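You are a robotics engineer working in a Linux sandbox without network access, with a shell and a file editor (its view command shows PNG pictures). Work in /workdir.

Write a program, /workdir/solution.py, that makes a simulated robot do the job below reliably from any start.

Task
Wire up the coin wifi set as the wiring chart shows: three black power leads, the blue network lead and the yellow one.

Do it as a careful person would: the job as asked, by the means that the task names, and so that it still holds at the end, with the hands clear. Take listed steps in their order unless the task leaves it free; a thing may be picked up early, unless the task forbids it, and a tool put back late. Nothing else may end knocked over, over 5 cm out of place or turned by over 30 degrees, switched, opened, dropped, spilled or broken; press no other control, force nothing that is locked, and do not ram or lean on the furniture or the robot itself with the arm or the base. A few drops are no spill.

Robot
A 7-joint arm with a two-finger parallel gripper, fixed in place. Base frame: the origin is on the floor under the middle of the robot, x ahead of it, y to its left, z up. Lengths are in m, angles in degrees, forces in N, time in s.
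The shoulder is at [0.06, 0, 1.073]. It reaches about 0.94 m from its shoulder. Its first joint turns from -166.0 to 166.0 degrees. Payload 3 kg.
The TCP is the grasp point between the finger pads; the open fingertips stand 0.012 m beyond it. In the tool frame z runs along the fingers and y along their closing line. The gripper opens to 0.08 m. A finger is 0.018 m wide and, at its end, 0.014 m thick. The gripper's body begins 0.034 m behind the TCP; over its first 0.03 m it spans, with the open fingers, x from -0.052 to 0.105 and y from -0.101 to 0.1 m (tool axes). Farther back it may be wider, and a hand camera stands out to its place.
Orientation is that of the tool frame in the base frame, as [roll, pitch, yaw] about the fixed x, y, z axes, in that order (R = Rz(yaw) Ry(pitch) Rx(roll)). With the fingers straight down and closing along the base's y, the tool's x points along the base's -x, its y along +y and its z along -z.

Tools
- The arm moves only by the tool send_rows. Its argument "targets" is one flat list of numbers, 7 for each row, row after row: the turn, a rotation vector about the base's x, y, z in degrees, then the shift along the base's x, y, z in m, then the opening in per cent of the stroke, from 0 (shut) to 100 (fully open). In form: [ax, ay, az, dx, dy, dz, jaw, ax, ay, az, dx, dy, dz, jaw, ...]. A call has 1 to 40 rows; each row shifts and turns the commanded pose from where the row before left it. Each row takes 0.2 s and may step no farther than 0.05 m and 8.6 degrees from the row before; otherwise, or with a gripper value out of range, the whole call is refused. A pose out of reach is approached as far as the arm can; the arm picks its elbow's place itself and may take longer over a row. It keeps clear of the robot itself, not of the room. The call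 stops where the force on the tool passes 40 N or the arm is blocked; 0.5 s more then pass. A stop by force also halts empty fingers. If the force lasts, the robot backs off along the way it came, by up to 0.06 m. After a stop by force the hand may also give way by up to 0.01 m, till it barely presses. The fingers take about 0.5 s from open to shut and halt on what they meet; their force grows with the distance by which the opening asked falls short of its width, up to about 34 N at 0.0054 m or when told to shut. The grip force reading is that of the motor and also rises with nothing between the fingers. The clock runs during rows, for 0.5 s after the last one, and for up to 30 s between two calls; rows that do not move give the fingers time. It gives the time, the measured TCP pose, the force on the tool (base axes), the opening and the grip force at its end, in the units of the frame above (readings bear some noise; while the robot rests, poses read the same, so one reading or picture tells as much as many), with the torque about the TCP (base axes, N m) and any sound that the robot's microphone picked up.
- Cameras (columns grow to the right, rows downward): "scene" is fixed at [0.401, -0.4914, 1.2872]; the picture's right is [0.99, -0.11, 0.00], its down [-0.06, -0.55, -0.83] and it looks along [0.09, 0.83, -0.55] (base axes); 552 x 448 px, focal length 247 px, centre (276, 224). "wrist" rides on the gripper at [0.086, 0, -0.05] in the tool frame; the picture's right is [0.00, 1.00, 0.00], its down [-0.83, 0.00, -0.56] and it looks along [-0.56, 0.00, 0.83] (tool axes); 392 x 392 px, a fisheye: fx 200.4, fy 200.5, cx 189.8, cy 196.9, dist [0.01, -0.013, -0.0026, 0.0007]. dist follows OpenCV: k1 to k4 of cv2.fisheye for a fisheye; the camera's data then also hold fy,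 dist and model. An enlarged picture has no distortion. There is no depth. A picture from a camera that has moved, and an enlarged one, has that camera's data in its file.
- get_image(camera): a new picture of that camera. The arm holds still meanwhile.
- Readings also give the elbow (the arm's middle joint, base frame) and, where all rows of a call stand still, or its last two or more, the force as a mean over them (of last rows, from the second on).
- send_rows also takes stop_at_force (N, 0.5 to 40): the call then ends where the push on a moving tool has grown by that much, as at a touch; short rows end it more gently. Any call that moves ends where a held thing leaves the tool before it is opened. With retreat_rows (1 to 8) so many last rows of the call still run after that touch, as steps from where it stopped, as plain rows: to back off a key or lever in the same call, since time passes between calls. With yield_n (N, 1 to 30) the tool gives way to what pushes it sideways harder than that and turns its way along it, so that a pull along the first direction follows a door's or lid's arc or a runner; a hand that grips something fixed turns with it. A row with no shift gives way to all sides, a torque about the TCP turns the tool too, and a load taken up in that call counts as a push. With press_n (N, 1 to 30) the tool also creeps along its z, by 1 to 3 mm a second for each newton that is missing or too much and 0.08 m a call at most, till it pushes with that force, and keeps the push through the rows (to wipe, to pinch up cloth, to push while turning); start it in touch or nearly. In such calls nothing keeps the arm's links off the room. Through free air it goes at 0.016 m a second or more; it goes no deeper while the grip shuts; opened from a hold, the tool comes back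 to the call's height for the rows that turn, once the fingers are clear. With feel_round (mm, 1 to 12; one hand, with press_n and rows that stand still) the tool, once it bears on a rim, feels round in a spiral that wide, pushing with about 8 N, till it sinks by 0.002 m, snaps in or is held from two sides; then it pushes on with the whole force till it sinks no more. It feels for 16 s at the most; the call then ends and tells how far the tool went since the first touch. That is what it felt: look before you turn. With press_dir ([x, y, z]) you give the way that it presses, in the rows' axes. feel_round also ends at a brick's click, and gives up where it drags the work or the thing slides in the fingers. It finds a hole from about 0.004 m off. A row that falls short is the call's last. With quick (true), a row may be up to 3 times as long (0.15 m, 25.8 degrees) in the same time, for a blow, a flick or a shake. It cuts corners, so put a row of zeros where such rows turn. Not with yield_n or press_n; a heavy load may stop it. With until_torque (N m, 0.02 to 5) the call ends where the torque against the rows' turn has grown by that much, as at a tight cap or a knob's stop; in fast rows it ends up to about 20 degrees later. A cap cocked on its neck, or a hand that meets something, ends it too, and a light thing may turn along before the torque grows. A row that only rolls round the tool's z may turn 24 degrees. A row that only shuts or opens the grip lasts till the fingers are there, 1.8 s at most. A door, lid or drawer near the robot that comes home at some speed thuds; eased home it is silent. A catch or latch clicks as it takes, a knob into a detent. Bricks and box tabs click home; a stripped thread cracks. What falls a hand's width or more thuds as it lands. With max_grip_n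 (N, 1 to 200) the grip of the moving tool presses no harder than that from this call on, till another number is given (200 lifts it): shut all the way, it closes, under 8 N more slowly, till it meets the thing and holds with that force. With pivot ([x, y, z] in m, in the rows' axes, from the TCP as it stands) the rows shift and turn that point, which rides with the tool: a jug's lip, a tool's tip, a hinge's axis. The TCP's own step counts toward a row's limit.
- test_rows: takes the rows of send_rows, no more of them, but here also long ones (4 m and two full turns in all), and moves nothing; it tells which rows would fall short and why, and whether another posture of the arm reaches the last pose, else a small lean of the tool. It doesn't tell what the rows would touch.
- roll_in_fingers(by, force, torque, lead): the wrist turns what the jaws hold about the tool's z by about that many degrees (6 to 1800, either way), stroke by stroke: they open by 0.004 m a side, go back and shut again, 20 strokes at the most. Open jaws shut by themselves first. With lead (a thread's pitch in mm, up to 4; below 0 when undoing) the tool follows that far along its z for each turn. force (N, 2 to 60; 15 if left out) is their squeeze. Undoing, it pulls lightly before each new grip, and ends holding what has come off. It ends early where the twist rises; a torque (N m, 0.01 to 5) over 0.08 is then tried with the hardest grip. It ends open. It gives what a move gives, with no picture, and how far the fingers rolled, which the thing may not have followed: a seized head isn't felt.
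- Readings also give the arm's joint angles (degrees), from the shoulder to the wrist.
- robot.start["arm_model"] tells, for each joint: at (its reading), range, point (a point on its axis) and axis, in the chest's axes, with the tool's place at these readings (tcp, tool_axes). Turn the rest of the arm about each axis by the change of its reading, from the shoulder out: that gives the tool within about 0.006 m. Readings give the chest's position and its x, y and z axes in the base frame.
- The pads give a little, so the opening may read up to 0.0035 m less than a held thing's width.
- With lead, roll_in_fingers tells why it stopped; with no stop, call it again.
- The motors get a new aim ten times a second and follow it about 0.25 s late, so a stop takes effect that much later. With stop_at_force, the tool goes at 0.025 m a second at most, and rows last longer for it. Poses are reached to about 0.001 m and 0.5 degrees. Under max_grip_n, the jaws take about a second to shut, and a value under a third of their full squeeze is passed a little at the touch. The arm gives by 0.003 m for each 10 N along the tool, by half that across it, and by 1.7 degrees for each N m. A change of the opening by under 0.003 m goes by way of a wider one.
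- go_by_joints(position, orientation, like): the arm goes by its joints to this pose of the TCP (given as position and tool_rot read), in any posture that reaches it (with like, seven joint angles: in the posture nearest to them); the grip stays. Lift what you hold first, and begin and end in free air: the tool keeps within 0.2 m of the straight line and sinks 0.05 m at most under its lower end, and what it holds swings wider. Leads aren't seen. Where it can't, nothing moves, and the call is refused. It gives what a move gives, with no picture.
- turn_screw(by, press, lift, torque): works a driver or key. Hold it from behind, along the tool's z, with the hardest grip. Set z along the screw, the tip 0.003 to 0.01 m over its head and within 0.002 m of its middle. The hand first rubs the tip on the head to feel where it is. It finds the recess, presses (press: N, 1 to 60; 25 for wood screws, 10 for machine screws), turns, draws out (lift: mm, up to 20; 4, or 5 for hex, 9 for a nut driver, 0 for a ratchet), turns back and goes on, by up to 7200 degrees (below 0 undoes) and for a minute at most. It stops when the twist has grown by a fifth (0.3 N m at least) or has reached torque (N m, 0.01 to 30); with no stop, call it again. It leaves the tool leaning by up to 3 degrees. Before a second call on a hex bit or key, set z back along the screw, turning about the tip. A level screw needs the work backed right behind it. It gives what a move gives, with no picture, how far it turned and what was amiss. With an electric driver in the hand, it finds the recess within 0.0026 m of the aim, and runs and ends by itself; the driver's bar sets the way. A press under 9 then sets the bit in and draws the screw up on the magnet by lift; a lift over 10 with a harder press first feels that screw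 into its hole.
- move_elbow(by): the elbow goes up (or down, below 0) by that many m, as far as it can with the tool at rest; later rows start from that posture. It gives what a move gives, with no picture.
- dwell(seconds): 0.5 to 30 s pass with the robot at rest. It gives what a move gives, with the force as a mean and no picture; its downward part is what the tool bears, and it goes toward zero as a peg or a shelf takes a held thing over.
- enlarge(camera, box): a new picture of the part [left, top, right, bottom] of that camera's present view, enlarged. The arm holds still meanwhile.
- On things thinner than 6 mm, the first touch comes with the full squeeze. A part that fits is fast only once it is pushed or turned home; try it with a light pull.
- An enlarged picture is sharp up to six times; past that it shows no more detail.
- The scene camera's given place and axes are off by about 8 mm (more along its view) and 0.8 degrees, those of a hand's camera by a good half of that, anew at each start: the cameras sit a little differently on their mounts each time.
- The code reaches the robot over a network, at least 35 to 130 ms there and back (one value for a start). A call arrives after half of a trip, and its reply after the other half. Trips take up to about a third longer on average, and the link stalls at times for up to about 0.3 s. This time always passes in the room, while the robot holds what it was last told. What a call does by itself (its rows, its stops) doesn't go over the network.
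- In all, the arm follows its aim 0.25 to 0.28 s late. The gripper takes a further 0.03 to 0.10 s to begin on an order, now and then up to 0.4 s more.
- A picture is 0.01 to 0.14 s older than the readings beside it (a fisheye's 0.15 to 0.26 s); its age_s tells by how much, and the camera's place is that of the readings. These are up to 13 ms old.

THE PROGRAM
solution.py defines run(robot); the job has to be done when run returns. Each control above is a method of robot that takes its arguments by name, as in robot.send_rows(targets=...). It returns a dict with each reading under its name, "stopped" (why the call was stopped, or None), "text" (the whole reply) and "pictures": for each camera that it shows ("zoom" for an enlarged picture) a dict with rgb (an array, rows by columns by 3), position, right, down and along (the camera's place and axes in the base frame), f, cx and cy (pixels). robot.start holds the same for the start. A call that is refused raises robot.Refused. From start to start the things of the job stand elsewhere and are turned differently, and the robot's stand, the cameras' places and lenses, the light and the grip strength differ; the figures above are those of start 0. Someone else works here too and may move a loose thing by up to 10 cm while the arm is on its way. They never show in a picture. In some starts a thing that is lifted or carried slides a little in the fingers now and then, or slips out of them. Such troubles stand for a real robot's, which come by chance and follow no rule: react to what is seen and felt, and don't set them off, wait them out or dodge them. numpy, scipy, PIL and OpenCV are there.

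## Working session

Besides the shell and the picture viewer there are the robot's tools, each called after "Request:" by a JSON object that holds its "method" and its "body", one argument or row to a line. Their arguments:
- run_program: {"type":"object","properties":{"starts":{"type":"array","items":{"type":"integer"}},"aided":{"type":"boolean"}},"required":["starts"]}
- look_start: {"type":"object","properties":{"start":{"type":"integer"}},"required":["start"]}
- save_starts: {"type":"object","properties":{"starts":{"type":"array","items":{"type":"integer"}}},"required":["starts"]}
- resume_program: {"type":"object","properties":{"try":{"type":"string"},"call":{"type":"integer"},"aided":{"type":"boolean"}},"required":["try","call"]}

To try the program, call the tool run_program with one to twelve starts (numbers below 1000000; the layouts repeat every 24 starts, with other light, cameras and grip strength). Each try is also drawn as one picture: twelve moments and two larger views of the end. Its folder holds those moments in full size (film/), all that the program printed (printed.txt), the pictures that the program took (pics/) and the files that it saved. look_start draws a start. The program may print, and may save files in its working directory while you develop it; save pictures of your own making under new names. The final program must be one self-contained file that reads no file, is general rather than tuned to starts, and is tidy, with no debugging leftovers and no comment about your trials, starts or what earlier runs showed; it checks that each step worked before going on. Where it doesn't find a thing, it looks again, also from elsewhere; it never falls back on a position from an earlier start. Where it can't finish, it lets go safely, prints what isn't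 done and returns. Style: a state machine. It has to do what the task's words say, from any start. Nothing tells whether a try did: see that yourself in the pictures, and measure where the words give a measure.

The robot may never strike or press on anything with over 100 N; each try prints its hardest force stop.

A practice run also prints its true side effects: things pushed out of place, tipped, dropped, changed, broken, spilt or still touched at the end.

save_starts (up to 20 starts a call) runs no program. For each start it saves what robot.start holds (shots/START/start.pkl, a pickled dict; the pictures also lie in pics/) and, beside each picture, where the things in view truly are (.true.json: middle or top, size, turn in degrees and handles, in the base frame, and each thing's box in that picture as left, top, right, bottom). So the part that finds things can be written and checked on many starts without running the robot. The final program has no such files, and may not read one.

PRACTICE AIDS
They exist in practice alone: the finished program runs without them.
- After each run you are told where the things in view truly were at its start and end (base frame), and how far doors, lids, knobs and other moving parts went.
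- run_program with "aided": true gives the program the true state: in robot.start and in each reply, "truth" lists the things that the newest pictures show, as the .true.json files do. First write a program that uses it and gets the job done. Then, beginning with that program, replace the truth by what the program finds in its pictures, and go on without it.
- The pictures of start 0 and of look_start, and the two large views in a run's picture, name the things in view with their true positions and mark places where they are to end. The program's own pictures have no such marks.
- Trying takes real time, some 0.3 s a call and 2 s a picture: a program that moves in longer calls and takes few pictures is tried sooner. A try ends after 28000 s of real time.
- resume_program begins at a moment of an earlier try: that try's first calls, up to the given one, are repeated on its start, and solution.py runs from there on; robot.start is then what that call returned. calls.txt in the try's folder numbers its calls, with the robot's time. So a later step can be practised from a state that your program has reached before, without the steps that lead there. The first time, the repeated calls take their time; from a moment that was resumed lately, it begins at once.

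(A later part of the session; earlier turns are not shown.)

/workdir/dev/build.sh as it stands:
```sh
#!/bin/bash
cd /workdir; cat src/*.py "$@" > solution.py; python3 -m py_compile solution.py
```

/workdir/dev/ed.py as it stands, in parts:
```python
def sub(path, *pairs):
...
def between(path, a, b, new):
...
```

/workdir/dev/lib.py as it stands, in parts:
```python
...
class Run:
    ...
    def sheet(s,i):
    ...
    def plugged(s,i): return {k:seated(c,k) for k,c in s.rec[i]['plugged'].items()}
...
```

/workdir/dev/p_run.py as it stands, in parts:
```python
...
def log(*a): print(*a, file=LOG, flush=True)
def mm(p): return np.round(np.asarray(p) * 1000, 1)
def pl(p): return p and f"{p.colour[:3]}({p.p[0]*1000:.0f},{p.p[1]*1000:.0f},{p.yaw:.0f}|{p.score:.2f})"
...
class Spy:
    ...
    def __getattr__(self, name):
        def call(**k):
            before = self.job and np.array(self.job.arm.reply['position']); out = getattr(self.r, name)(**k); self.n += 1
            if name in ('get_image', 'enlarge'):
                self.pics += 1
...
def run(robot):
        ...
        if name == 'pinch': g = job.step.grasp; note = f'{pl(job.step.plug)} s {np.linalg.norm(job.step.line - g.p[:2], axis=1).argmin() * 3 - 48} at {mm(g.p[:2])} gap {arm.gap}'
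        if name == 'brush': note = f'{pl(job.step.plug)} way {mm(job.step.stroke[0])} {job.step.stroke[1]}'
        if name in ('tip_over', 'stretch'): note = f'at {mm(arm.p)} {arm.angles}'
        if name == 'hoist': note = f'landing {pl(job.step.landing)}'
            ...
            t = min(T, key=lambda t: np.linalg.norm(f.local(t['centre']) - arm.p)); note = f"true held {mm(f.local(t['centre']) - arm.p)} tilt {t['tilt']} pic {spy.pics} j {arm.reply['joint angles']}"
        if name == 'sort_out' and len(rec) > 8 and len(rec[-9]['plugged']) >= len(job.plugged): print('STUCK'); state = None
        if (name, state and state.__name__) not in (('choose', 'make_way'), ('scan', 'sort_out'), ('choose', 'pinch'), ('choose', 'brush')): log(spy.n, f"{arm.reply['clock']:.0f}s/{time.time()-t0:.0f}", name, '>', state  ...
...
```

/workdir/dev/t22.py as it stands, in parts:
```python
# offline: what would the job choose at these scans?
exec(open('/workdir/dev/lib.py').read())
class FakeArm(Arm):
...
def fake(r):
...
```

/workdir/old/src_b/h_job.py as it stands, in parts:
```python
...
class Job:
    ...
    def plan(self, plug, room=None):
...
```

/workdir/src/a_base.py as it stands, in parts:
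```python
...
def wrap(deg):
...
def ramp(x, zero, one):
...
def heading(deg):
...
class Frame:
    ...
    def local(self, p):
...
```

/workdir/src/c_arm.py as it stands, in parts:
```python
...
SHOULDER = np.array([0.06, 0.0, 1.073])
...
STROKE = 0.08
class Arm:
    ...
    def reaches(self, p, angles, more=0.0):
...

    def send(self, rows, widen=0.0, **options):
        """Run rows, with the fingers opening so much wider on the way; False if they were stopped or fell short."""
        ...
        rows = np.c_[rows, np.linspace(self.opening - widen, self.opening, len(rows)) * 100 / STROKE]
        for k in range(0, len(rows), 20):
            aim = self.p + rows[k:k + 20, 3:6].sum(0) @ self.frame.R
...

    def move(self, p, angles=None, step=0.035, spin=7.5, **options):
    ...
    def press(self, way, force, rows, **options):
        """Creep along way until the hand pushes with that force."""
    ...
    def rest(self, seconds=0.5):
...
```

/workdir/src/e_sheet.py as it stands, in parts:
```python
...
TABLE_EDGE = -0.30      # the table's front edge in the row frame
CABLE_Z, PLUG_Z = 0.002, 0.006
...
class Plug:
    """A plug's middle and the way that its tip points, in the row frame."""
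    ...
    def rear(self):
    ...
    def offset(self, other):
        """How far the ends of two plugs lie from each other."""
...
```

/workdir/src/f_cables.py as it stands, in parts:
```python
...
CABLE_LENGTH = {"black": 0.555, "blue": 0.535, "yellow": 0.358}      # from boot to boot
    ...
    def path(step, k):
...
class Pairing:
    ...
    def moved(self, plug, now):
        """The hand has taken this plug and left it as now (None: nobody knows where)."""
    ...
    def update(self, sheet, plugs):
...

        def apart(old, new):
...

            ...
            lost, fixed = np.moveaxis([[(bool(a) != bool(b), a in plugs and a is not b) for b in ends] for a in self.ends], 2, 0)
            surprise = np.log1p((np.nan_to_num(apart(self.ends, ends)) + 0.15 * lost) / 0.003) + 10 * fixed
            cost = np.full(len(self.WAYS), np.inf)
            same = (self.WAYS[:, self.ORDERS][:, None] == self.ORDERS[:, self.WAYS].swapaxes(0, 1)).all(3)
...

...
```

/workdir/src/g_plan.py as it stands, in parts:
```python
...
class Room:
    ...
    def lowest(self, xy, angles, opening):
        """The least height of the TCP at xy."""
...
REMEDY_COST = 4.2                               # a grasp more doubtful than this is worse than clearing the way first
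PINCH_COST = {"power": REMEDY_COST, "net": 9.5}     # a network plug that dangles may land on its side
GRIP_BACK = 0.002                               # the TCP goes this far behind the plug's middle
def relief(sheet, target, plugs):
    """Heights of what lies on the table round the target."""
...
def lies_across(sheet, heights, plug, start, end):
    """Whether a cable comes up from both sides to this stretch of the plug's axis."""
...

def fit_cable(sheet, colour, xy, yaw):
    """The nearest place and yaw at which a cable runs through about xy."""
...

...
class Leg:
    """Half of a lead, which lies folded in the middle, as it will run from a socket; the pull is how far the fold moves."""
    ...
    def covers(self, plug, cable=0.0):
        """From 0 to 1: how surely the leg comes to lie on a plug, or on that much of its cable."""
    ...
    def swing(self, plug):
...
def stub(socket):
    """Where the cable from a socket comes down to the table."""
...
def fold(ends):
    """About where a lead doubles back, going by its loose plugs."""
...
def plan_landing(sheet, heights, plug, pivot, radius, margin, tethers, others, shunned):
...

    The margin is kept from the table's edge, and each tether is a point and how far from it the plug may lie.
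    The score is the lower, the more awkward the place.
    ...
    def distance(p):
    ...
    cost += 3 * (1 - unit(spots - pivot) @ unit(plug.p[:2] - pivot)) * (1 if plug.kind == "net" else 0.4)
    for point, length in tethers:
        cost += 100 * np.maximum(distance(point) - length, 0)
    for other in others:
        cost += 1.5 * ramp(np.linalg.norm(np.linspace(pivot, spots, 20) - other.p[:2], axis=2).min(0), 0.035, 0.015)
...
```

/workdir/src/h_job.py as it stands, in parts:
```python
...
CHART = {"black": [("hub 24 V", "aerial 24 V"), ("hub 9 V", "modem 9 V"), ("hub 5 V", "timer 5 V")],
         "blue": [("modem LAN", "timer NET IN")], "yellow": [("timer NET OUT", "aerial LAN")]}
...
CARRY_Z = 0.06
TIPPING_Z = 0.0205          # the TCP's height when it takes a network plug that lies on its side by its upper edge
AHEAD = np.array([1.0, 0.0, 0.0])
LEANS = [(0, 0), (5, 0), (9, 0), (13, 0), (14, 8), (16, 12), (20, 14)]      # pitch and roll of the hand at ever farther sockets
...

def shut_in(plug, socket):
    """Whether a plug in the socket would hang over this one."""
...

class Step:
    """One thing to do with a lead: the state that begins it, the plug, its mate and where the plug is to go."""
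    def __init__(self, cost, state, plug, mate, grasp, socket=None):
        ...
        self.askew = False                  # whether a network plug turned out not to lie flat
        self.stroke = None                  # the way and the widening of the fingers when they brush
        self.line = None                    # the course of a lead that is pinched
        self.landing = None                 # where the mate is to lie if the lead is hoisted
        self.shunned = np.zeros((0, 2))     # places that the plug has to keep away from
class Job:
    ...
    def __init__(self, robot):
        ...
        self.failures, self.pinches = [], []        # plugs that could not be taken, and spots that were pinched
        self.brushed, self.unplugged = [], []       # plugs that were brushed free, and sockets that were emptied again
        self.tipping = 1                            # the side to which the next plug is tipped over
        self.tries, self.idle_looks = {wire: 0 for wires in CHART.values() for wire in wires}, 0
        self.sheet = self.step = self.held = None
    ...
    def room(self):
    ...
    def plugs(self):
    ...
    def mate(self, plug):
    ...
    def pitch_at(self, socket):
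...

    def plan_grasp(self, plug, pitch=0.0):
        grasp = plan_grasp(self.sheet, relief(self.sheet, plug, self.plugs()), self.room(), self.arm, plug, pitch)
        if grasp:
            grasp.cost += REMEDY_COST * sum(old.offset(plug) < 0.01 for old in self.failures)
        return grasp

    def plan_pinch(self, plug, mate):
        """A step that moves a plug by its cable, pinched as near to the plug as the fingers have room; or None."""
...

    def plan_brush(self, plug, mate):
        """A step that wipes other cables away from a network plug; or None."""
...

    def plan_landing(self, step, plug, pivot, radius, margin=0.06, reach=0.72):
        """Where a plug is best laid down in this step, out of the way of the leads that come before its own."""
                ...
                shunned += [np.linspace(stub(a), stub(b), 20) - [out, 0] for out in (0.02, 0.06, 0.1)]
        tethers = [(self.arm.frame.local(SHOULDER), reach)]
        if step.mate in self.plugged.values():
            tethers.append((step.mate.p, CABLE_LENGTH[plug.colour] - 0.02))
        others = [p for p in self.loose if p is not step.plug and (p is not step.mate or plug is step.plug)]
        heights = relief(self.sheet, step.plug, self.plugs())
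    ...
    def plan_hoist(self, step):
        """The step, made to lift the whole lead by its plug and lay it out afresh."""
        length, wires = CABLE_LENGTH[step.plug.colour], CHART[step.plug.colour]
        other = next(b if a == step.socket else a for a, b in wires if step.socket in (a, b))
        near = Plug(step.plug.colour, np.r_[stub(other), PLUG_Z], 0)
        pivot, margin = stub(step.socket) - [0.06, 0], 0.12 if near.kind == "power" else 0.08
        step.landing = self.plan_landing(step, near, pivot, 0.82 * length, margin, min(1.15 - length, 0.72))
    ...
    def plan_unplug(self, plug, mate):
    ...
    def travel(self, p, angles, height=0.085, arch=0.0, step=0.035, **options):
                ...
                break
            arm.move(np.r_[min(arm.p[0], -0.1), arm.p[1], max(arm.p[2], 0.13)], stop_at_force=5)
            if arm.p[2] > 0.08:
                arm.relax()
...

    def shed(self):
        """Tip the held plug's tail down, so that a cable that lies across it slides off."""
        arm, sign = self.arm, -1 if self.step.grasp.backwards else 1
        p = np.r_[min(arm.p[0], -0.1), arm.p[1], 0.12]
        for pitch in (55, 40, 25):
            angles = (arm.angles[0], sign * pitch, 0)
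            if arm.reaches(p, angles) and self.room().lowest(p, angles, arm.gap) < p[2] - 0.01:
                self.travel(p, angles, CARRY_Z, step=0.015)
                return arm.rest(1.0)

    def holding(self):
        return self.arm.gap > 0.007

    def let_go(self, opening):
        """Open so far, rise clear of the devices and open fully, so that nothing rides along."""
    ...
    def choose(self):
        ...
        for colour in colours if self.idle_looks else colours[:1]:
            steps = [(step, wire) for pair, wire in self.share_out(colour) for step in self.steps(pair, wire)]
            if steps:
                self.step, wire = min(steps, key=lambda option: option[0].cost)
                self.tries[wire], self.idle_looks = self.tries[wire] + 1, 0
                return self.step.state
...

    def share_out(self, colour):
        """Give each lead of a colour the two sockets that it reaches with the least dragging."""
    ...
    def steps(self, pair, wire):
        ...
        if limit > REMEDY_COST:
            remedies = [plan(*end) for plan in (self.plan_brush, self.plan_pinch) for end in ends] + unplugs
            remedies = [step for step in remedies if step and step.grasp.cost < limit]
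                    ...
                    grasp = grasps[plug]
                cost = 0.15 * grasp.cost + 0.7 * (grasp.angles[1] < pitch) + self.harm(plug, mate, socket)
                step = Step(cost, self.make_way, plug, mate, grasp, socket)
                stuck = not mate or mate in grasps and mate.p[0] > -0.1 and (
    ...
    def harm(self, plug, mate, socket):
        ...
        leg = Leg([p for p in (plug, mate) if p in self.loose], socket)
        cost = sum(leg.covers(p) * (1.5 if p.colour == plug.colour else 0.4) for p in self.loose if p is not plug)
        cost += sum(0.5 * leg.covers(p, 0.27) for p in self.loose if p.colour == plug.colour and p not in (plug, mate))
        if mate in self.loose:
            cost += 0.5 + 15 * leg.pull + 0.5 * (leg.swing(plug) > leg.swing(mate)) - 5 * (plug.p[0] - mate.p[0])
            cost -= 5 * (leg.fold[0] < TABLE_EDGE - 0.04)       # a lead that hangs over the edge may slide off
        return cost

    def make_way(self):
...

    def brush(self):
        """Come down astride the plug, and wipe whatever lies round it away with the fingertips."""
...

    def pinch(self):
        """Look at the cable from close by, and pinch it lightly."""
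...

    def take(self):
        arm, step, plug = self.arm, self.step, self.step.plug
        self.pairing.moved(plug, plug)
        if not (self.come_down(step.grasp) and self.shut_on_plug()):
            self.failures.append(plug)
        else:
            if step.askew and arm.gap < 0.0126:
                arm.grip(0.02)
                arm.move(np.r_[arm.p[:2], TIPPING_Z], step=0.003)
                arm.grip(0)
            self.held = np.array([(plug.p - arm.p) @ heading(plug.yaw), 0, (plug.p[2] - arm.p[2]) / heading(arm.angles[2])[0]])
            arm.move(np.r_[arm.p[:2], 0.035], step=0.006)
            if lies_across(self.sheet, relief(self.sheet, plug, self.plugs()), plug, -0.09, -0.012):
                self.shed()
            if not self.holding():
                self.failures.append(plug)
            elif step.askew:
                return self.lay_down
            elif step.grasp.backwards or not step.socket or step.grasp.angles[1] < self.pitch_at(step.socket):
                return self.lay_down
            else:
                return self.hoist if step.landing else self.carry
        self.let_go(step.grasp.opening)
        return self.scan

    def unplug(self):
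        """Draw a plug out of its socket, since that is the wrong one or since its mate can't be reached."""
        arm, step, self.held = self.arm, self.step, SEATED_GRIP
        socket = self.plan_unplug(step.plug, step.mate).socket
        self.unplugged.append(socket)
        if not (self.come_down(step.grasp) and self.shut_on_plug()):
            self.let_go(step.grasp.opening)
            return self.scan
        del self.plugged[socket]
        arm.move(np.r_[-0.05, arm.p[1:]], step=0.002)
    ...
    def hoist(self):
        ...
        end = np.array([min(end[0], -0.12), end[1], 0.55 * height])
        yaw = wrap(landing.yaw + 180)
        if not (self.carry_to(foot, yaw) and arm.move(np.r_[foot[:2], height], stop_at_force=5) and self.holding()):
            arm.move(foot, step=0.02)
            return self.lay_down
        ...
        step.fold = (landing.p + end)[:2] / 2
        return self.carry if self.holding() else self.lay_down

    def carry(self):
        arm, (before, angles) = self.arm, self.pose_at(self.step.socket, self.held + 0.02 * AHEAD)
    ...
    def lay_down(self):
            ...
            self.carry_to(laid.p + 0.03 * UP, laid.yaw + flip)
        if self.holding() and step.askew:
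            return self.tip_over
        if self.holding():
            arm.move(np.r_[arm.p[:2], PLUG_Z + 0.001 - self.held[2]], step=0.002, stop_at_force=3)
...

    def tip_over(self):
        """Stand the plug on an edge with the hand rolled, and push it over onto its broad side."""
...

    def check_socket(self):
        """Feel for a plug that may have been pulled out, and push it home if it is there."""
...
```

View /workdir/v/a.png

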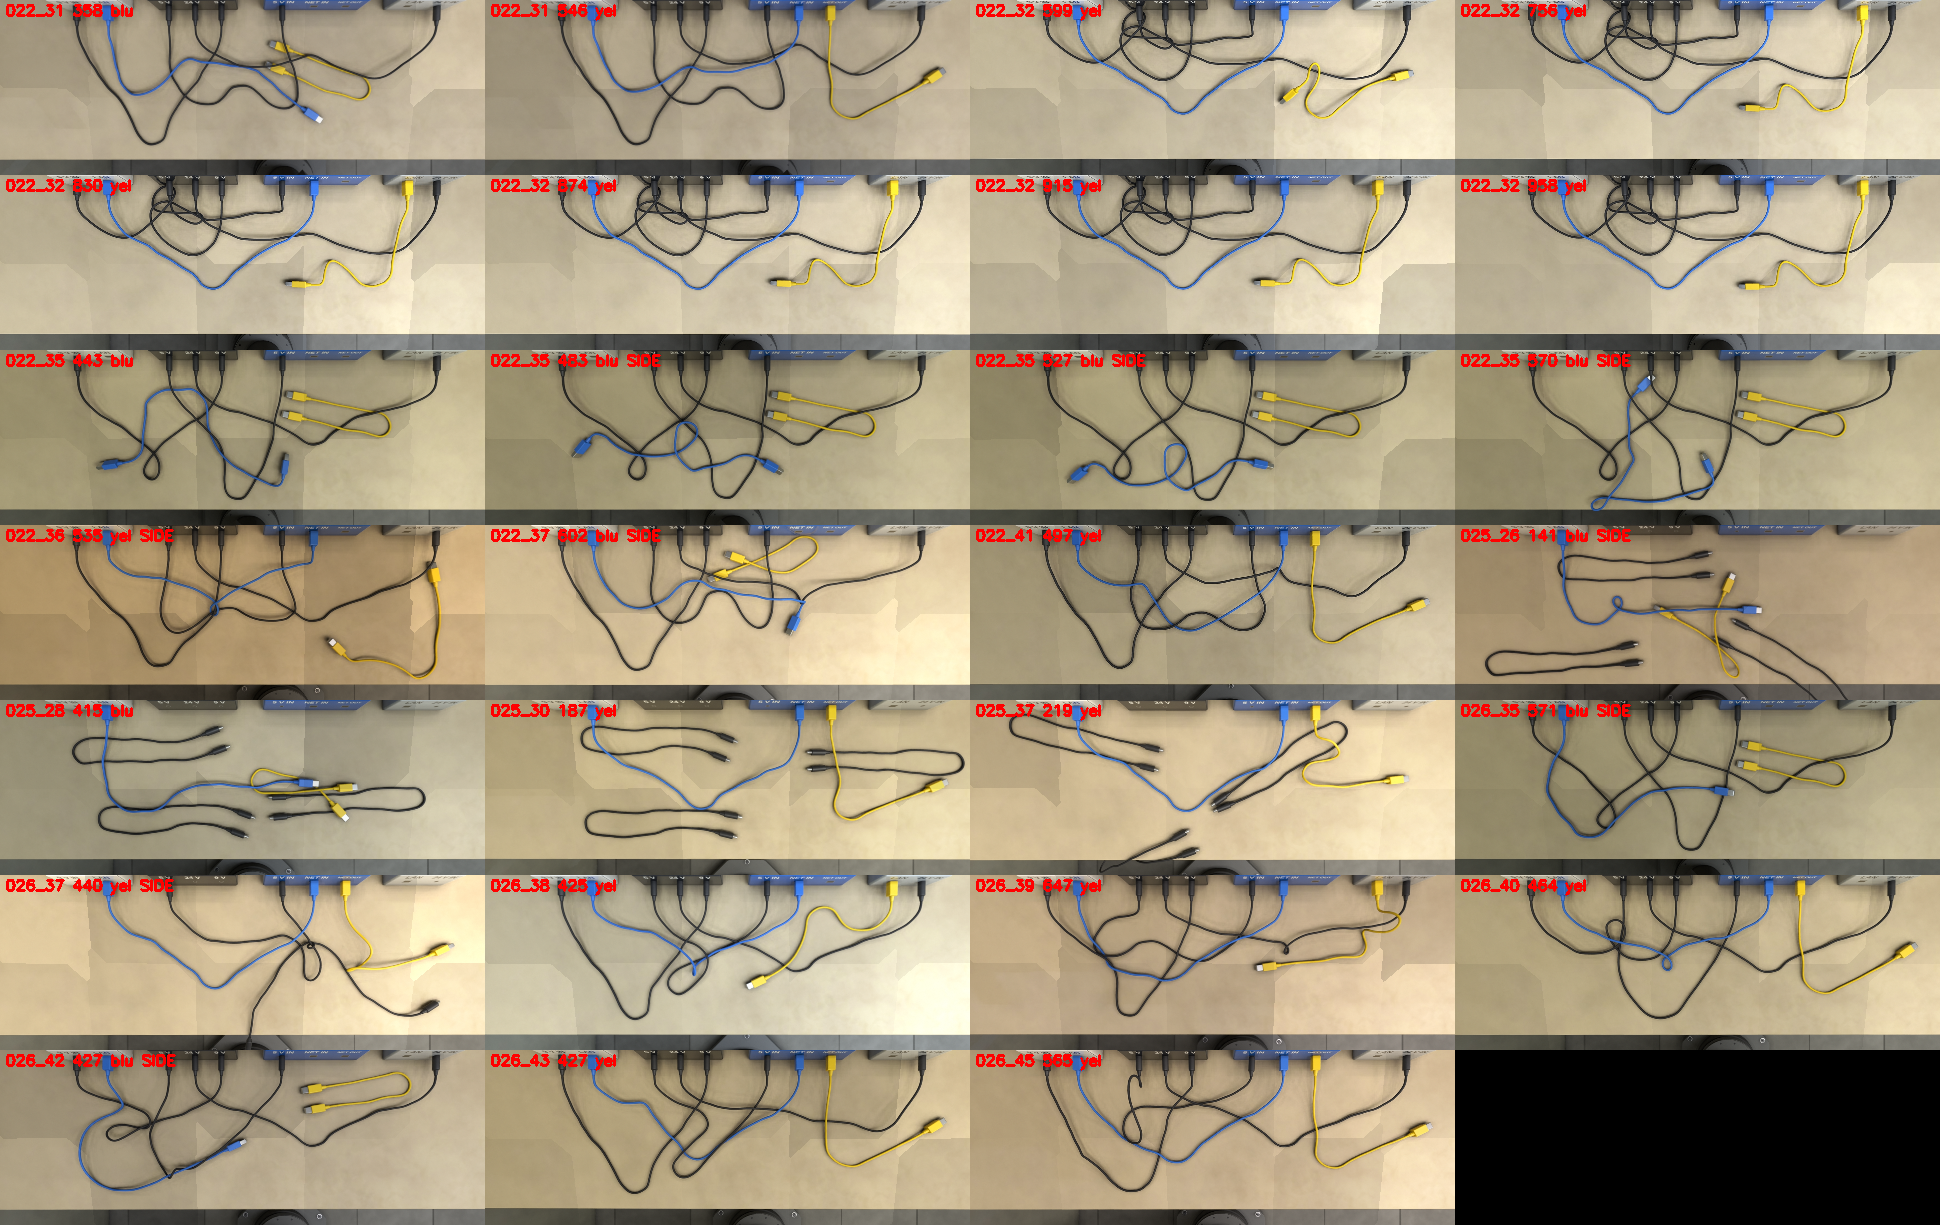

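```bash
cd /workdir; cat > /tmp/e1.py <<'EOF'
import sys; sys.path.insert(0,'/workdir/dev')
from ed import *
J,G,A,F='src/h_job.py','src/g_plan.py','src/c_arm.py','src/f_cables.py'
# --- brush out
between(G,'def plan_brush','def fit_cable','')
between(J,'    def plan_brush','    def plan_landing','')
between(J,'    def brush(self)','    def pinch(self)','')
between(J,'    def tip_over(self)','    def check_socket','')
sub(J,("TIPPING_Z = 0.0205          # the TCP's height when it takes a network plug that lies on its side by its upper edge\n",""),
 ("        self.stroke = None                  # the way and the widening of the fingers when they brush\n",""),
 ("""        self.brushed, self.unplugged = [], []       # plugs that were brushed free, and sockets that were emptied again
        self.tipping = 1                            # the side to which the next plug is tipped over
""","""        self.unplugged, self.straightened = [], set()       # sockets that were emptied again, and leads just pulled straight
"""),
 ("remedies = [plan(*end) for plan in (self.plan_brush, self.plan_pinch) for end in ends] + unplugs","remedies = [self.plan_pinch(*end) for end in ends] + unplugs"),
 ("""        if self.holding() and step.askew:
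            return self.tip_over
""",""))
sub(G,('"net": 9.5}','"net": 7.5}'),
 ("""    for point, length in tethers:
        cost += 100 * np.maximum(distance(point) - length, 0)
""","""    for point, least, most in tethers:
        cost += 100 * abs(distance(point) - distance(point).clip(least, most))
"""),
 ("each tether is a point and how far from it the plug may lie.","each tether is a point with the plug's least and greatest distance from it."))
between(A,'    def send(self','        for k in range(0, len(rows), 20)','''    def targets(self, rows):
        rows = (np.reshape(rows, (-1, 2, 3)) @ self.frame.R.T).reshape(-1, 6)
        return np.c_[rows, np.full(len(rows), self.opening * 100 / STROKE)]

    def can_follow(self, stops):
        """Whether the joints allow this way from where the hand is."""
        return "every row is in reach" in self.robot.test_rows(targets=self.targets(self.rows(stops, 0.1, 15)).ravel().tolist())

    def send(self, rows, **options):
        """Run rows; False if they were stopped or fell short."""
        rows = self.targets(rows)
''')
sub(J,("""radius, margin=0.06, reach=0.72):""","""radius, margin=0.06, reach=0.72, taut=False):"""),
 ("""        tethers = [(self.arm.frame.local(SHOULDER), reach)]
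        if step.mate in self.plugged.values():
            tethers.append((step.mate.p, CABLE_LENGTH[plug.colour] - 0.02))
""","""        tethers = [(self.arm.frame.local(SHOULDER), 0, reach)]
        if taut:
            tethers.append((pivot, radius - 0.005, radius + 0.005))
        elif step.mate in self.plugged.values():
            tethers.append((step.mate.p, 0, CABLE_LENGTH[plug.colour] - 0.02))
"""),
 ("""            arm.move(np.r_[min(arm.p[0], -0.1), arm.p[1], max(arm.p[2], 0.13)], stop_at_force=5)
""","""            arm.move(np.r_[min(arm.p[0], -0.1), arm.p[1], max(arm.p[2], 0.13)], (arm.angles[0], 0, 0), stop_at_force=5)
"""))
between(J,'    def shed(self)','    def holding','''    def shed(self):
        """Tip the held plug's tail down, so that a cable that lies across it slides off."""
        arm, sign = self.arm, -1 if self.step.grasp.backwards else 1
        p, level = np.r_[min(arm.p[0], -0.1), arm.p[1], 0.12], (arm.angles[0], 0, 0)
        if self.travel(p, level, CARRY_Z, step=0.015):
            for pitch in (55, 40, 25):
                angles = (arm.angles[0], sign * pitch, 0)
                if arm.reaches(p, angles) and self.room().lowest(p, angles, arm.gap) < p[2] - 0.01 and arm.can_follow([(p, angles)]):
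                    arm.move(p, angles)
                    arm.rest(1.0)
                    arm.move(p, level)
                    break

''')
sub(J,("""            steps = [(step, wire) for pair, wire in self.share_out(colour) for step in self.steps(pair, wire)]
            if steps:
                self.step, wire = min(steps, key=lambda option: option[0].cost)
""","""            steps = [(step.cost - self.urgency(pair), step, wire)
                     for pair, wire in self.share_out(colour) for step in self.steps(pair, wire)]
            if steps:
                _, self.step, wire = min(steps, key=lambda option: option[0])
"""),
("""    def share_out(self""","""    def urgency(self, pair):
        \"\"\"A lead that may slide off the table comes first; then one that is begun, so that leads don't get woven together.\"\"\"
        return 5 * max((peril(plug) for plug in pair if plug in self.loose), default=0) + 3 * any(
            plug in self.plugged.values() for plug in pair)

    def share_out(self"""),
("""class Step:""","""def peril(plug):
    \"\"\"From 0 to 2: how surely a plug and its half of the lead would slide over the table's edge if left alone.\"\"\"
    return ramp(fold([plug])[0], TABLE_EDGE + 0.01, TABLE_EDGE - 0.01) * (1 + ramp(plug.p[0], TABLE_EDGE + 0.1, TABLE_EDGE + 0.02))


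class Step:"""),
("""                cost = 0.15 * grasp.cost + 0.7 * (grasp.angles[1] < pitch) + self.harm(plug, mate, socket)
""","""                cost = 0.15 * grasp.cost + 0.7 * (grasp.angles[1] < pitch) + self.harm(plug, mate, socket)
"""),
("""        cost = sum(leg.covers(p) * (1.5 if p.colour == plug.colour else 0.4) for p in self.loose if p is not plug)
        cost += sum(0.5 * leg.covers(p, 0.27) for p in self.loose if p.colour == plug.colour and p not in (plug, mate))
        if mate in self.loose:
            cost += 0.5 + 15 * leg.pull + 0.5 * (leg.swing(plug) > leg.swing(mate)) - 5 * (plug.p[0] - mate.p[0])
            cost -= 5 * (leg.fold[0] < TABLE_EDGE - 0.04)       # a lead that hangs over the edge may slide off
        return cost
""","""        legs, cost = [leg], 0.0
        if mate in self.loose:
            legs.append(Leg([plug, mate], other_end(socket)))
            cost += 1.5 * leg.covers(mate) + 15 * leg.pull + 0.5 * (leg.swing(plug) > leg.swing(mate))
            cost += 5 * (mate.p[0] - plug.p[0]) + 4 * max(peril(mate) - max(peril(plug), 1.4), 0)
        for leg, p in itertools.product(legs, (p for p in self.loose if p not in (plug, mate))):
            cost += 1.5 * leg.covers(p) + 0.5 * leg.covers(p, 0.27) if p.colour == plug.colour else 0.4 * leg.covers(p)
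        return cost
"""),
("""        length, wires = CABLE_LENGTH[step.plug.colour], CHART[step.plug.colour]
        other = next(b if a == step.socket else a for a, b in wires if step.socket in (a, b))
        near = Plug(step.plug.colour, np.r_[stub(other), PLUG_Z], 0)
""","""        length, near = CABLE_LENGTH[step.plug.colour], Plug(step.plug.colour, np.r_[stub(other_end(step.socket)), PLUG_Z], 0)
"""),
("""def shut_in(""","""def other_end(socket):
    return next(b if a == socket else a for wires in CHART.values() for a, b in wires if socket in (a, b))


def shut_in("""),
("""        yaw = wrap(landing.yaw + 180)
""","""        yaw = wrap(landing.yaw + 180)
        yaw -= 90 * np.sign(yaw) * step.askew
"""),
("""        return self.carry if self.holding() else self.lay_down

    def carry""","""        return self.carry if self.holding() and not step.askew else self.lay_down

    def straighten(self):
        \"\"\"Pull the lead straight from its plugged end, so that its own twist rolls the plug flat once it is let go.\"\"\"
        arm, step, length = self.arm, self.step, CABLE_LENGTH[self.step.plug.colour] + 0.02
        step.fold = step.mate.rear()[:2]
        yaw = self.plan_landing(step, step.plug, step.fold, length, margin=0.05, taut=True).yaw
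        slack, taut = (np.r_[step.fold, 0.05] + (length - less) * heading(yaw) for less in (0.1, 0.03))
        if not (self.carry_to(slack, yaw, stop_at_force=6) and arm.move(taut, step=0.005, stop_at_force=3)):
            return self.lay_down
        arm.press(heading(yaw), 2.5, 35)
        arm.move(np.r_[(arm.p - 0.008 * heading(yaw))[:2], 0.026], step=0.003, stop_at_force=4)
        self.let_go(0.03)
        return self.scan

    def carry"""),
("""        self.landing = None                 # where""","""        self.landing = None                 # where"""),
)
between(J,'    def take(self)','    def unplug','''    def take(self):
        arm, step, plug = self.arm, self.step, self.step.plug
        self.pairing.moved(plug, plug)
        if not (self.come_down(step.grasp) and self.shut_on_plug()):
            return self.give_up
        ready = step.socket and not step.grasp.backwards
        if ready and step.askew:
            if step.mate in self.plugged.values():
                self.straightened ^= {plug.colour}
                if plug.colour not in self.straightened:
                    self.let_go(step.grasp.opening)
                    self.step = self.plan_hoist(self.plan_unplug(step.mate, plug))
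                    return self.unplug
            elif not self.has_failed(plug):
                return self.give_up
        self.held = np.array([(plug.p - arm.p) @ heading(plug.yaw), 0, (plug.p[2] - arm.p[2]) / heading(arm.angles[2])[0]])
        arm.move(np.r_[arm.p[:2], 0.035], step=0.006)
        if lies_across(self.sheet, relief(self.sheet, plug, self.plugs()), plug, -0.09, -0.012):
            self.shed()
        if not self.holding():
            return self.give_up
        if ready and step.askew:
            return self.straighten if step.mate in self.plugged.values() else self.hoist
        if ready and step.grasp.angles[1] >= self.pitch_at(step.socket):
            return self.hoist if step.landing else self.carry
        return self.lay_down

    def give_up(self):
        """Leave the plug where it lies, and think the less of that grasp."""
        self.failures.append(self.step.plug)
        self.let_go(self.step.grasp.opening)
        return self.scan

''')
sub(J,("""            grasp.cost += REMEDY_COST * sum(old.offset(plug) < 0.01 for old in self.failures)
""","""            grasp.cost += REMEDY_COST * self.has_failed(plug)
"""),
("""    def plan_grasp(self, plug""","""    def has_failed(self, plug):
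        \"\"\"How often a plug could not be taken from where it lies.\"\"\"
        return sum(old.offset(plug) < 0.01 for old in self.failures)

    def plan_grasp(self, plug"""))
sub(F,("""            surprise = np.log1p((np.nan_to_num(apart(self.ends, ends)) + 0.15 * lost) / 0.003) + 10 * fixed
""","""            to_lose = np.array([[min(end.p[0] - TABLE_EDGE, 0.15) if end and end.p[0] < -0.2 else 0.15] for end in self.ends])
            surprise = np.log1p((np.nan_to_num(apart(self.ends, ends)) + to_lose.clip(0.01) * lost) / 0.003) + 10 * fixed
"""))
sub('dev/p_run.py',("""        if name == 'brush': note = f'{pl(job.step.plug)} way {mm(job.step.stroke[0])} {job.step.stroke[1]}'\n""",""),("('tip_over', 'stretch')","('straighten',)"),
 ("            if name in ('get_image', 'enlarge'):","            if name == 'test_rows': log('      ', 'TEST', 'every row is in reach' in out)\n            elif name in ('get_image', 'enlarge'):"),
 ("len(rec) > 8 and len(rec[-9]","len(rec) > 10 and len(rec[-11]"))
EOF
python3 /tmp/e1.py && dev/build.sh dev/p_run.py && cat dev/t22.py; grep -h '^TEST' runs/028_start25/log.txt | cut -c1-600
```

```text
# offline: what would the job choose at these scans?
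exec(open('/workdir/dev/lib.py').read())
class FakeArm(Arm):
    def __init__(s,row): s.frame=row
def drawline(sh,im,line,c,w=1):
    cv2.polylines(im,[np.round((line-sh.lo)/sh.res).astype(np.int32)[:,::-1].copy()],False,c,w,cv2.LINE_AA)
def fake(r):
    st=pickle.load(open('/workdir/shots/0/start.pkl','rb'))
    job=Job(type('R',(),dict(start=st))); job.arm=FakeArm(r.row); return job
if __name__=='__main__':
    r=Run(sys.argv[1]); ims=[]
    for c in sys.argv[2:]:
        i=[k for k,x in enumerate(r.rec) if x['call']==int(c)][0]; job=fake(r); sh=job.sheet=r.sheet(i); job.plugged=r.plugged(i)
        t=time.time(); job.sort_out()
        if job.pairing.ends is None: job.pairing.update(sh,job.plugs())
        print('--',c,' '.join(map(pl,job.loose)))
        im=draw(sh,job.loose,show(sh))
        for colour in CHART:
            for pair,wire in job.share_out(colour):
                for s in job.steps(pair,wire): print('  ',f'{s.cost:.2f}',s.state.__name__,pl(s.plug),s.socket,f'{s.grasp.cost:.1f}')
        st=job.choose()
        if st==job.make_way:
            s=job.step; drawline(sh,im,Leg([p for p in (s.plug,s.mate) if p in job.loose],s.socket).line,(0,200,0),2); job.make_way(); s=job.step
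            print('=>',pl(s.plug),s.socket,pl(s.landing))
            if not s.socket or s.grasp.backwards:
                pv=fold([s.plug]); l=job.plan_landing(s,s.plug,pv,np.linalg.norm(s.plug.p[:2]-pv)); draw(sh,[l],im); drawline(sh,im,np.array([pv,l.p[:2]]),(255,0,0))
        elif st==job.pinch:
            s=job.step; k=np.linalg.norm(s.line-s.grasp.p[:2],axis=1).argmin(); pv=s.line[:k+60][-1]
            l=job.plan_landing(s,s.plug,pv,k*STRIDE-.024+np.linalg.norm(s.line[k]-pv)); draw(sh,[l],im); drawline(sh,im,np.array([pv,l.p[:2]]),(255,0,0)); drawline(sh,im,s.line,(0,200,0))
            for q in fingertips(.007,.021)@hand_axes(*s.grasp.angles).T+s.grasp.p: cv2.circle(im,tuple(int(v) for v in ((q[:2]-sh.lo)/sh.res)[::-1]),0,(255,0,0))
            print('=> pinch',pl(s.plug),k*3-48)
        print(f'{time.time()-t:.1f}s'); ims.append(cv2.resize(im[::-1,::-1][:,100:-100],None,fx=.6,fy=.6,interpolation=cv2.INTER_AREA))
    save(tile(ims,2 if len(ims)>1 else 1))
TEST {'stopped': None, 'text': 'would fall short: row 3, 4, 5, 6, 7, 8, 9, 10, 11, 12, 13, 14, 15, 16, 17, 18, 19, 20 (row 3: the arm is stretched; short by 0.001 m and 8.0 degrees; another posture of the arm reaches the last pose)', 'would fall short': 'row 3, 4, 5, 6, 7, 8, 9, 10, 11, 12, 13, 14, 15, 16, 17, 18, 19, 20 (row 3: the arm is stretched; short by 0.001 m and 8.0 degrees; another posture of the arm reaches the last pose)', 'truth': [{'name': 'power lead', 'centre': [0.255, 0.695, 0.743], 'corners': [[0.374, 0.62, 0.746], [0.17, 0.787, 0.742], [0.151, 0.763, 0.742], [0.348, 0.59, 0.
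```

```bash
cd /workdir; sed -i 's/return "every row is in reach" in self.robot.test_rows/return "would fall short" not in self.robot.test_rows/' src/c_arm.py; cat > dev/t46.py <<'EOF'
__name__='x'
exec(open('/workdir/dev/t22.py').read())
best={}
for d in sorted(glob.glob('/workdir/runs/0[123]*')):
    if os.path.exists(d+'/rec.pkl') and int(os.path.basename(d)[:3])>=18: best[int(d.split('start')[1])%24]=os.path.basename(d)
for k in map(int,sys.argv[1:]):
    r=Run(best[k]); job=fake(r); job.sheet=r.sheet(0); job.sort_out()
    per=[(pl(p),round(float(peril(p)),1)) for p in job.loose if peril(p)>0]
    st=job.choose(); s=job.step
    print(k,per,'=>',st.__name__,pl(s.plug),s.socket,'HOIST'*bool(s.landing))
EOF
python3 dev/t46.py 1 2 5 7 9 10 12 13 14 15 19 20 21 23
```

```text
1 [] => pinch bla(-94,215,-86|0.75) None 
2 [('bla(-179,48,63|0.52)', 0.9), ('blu(-57,389,-6|0.98)', 1.0)] => make_way bla(-40,128,-77|0.70) hub 5 V 
5 [] => make_way bla(-214,109,-99|0.67) modem 9 V 
7 [] => make_way bla(-65,165,-98|0.69) hub 5 V HOIST
9 [('bla(-207,44,69|0.53)', 0.9)] => make_way bla(-169,30,69|0.51) aerial 24 V 
10 [('bla(-274,107,-68|0.55)', 1.9), ('bla(-244,131,-61|0.54)', 1.6)] => make_way bla(-274,107,-68|0.55) hub 5 V 
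12 [('bla(-278,150,-77|0.51)', 2.0), ('bla(-238,159,-78|0.51)', 0.4)] => make_way bla(-278,150,-77|0.51) modem 9 V 
13 [('bla(-269,191,-80|0.53)', 1.9)] => make_way bla(-269,191,-80|0.53) modem 9 V 
14 [] => make_way bla(-84,113,-92|0.72) hub 5 V 
15 [('bla(-230,266,-73|0.59)', 1.4)] => make_way bla(-230,266,-73|0.59) modem 9 V 
19 [('bla(-250,288,-81|0.54)', 0.3)] => make_way bla(-95,179,-104|0.63) hub 5 V 
20 [] => make_way bla(-86,205,-105|0.63) modem 9 V 
21 [('bla(-245,106,75|0.62)', 1.6), ('bla(-272,272,-84|0.57)', 1.3)] => make_way bla(-206,95,75|0.58) aerial 24 V 
23 [('bla(-271,184,-81|0.53)', 1.9), ('bla(-190,70,53|0.50)', 1.0), ('bla(-158,46,53|0.50)', 1.0)] => make_way bla(-271,184,-81|0.53) modem 9 V 
```

```bash
cd /workdir; dev/build.sh dev/p_run.py
```

```text
(no output)
```

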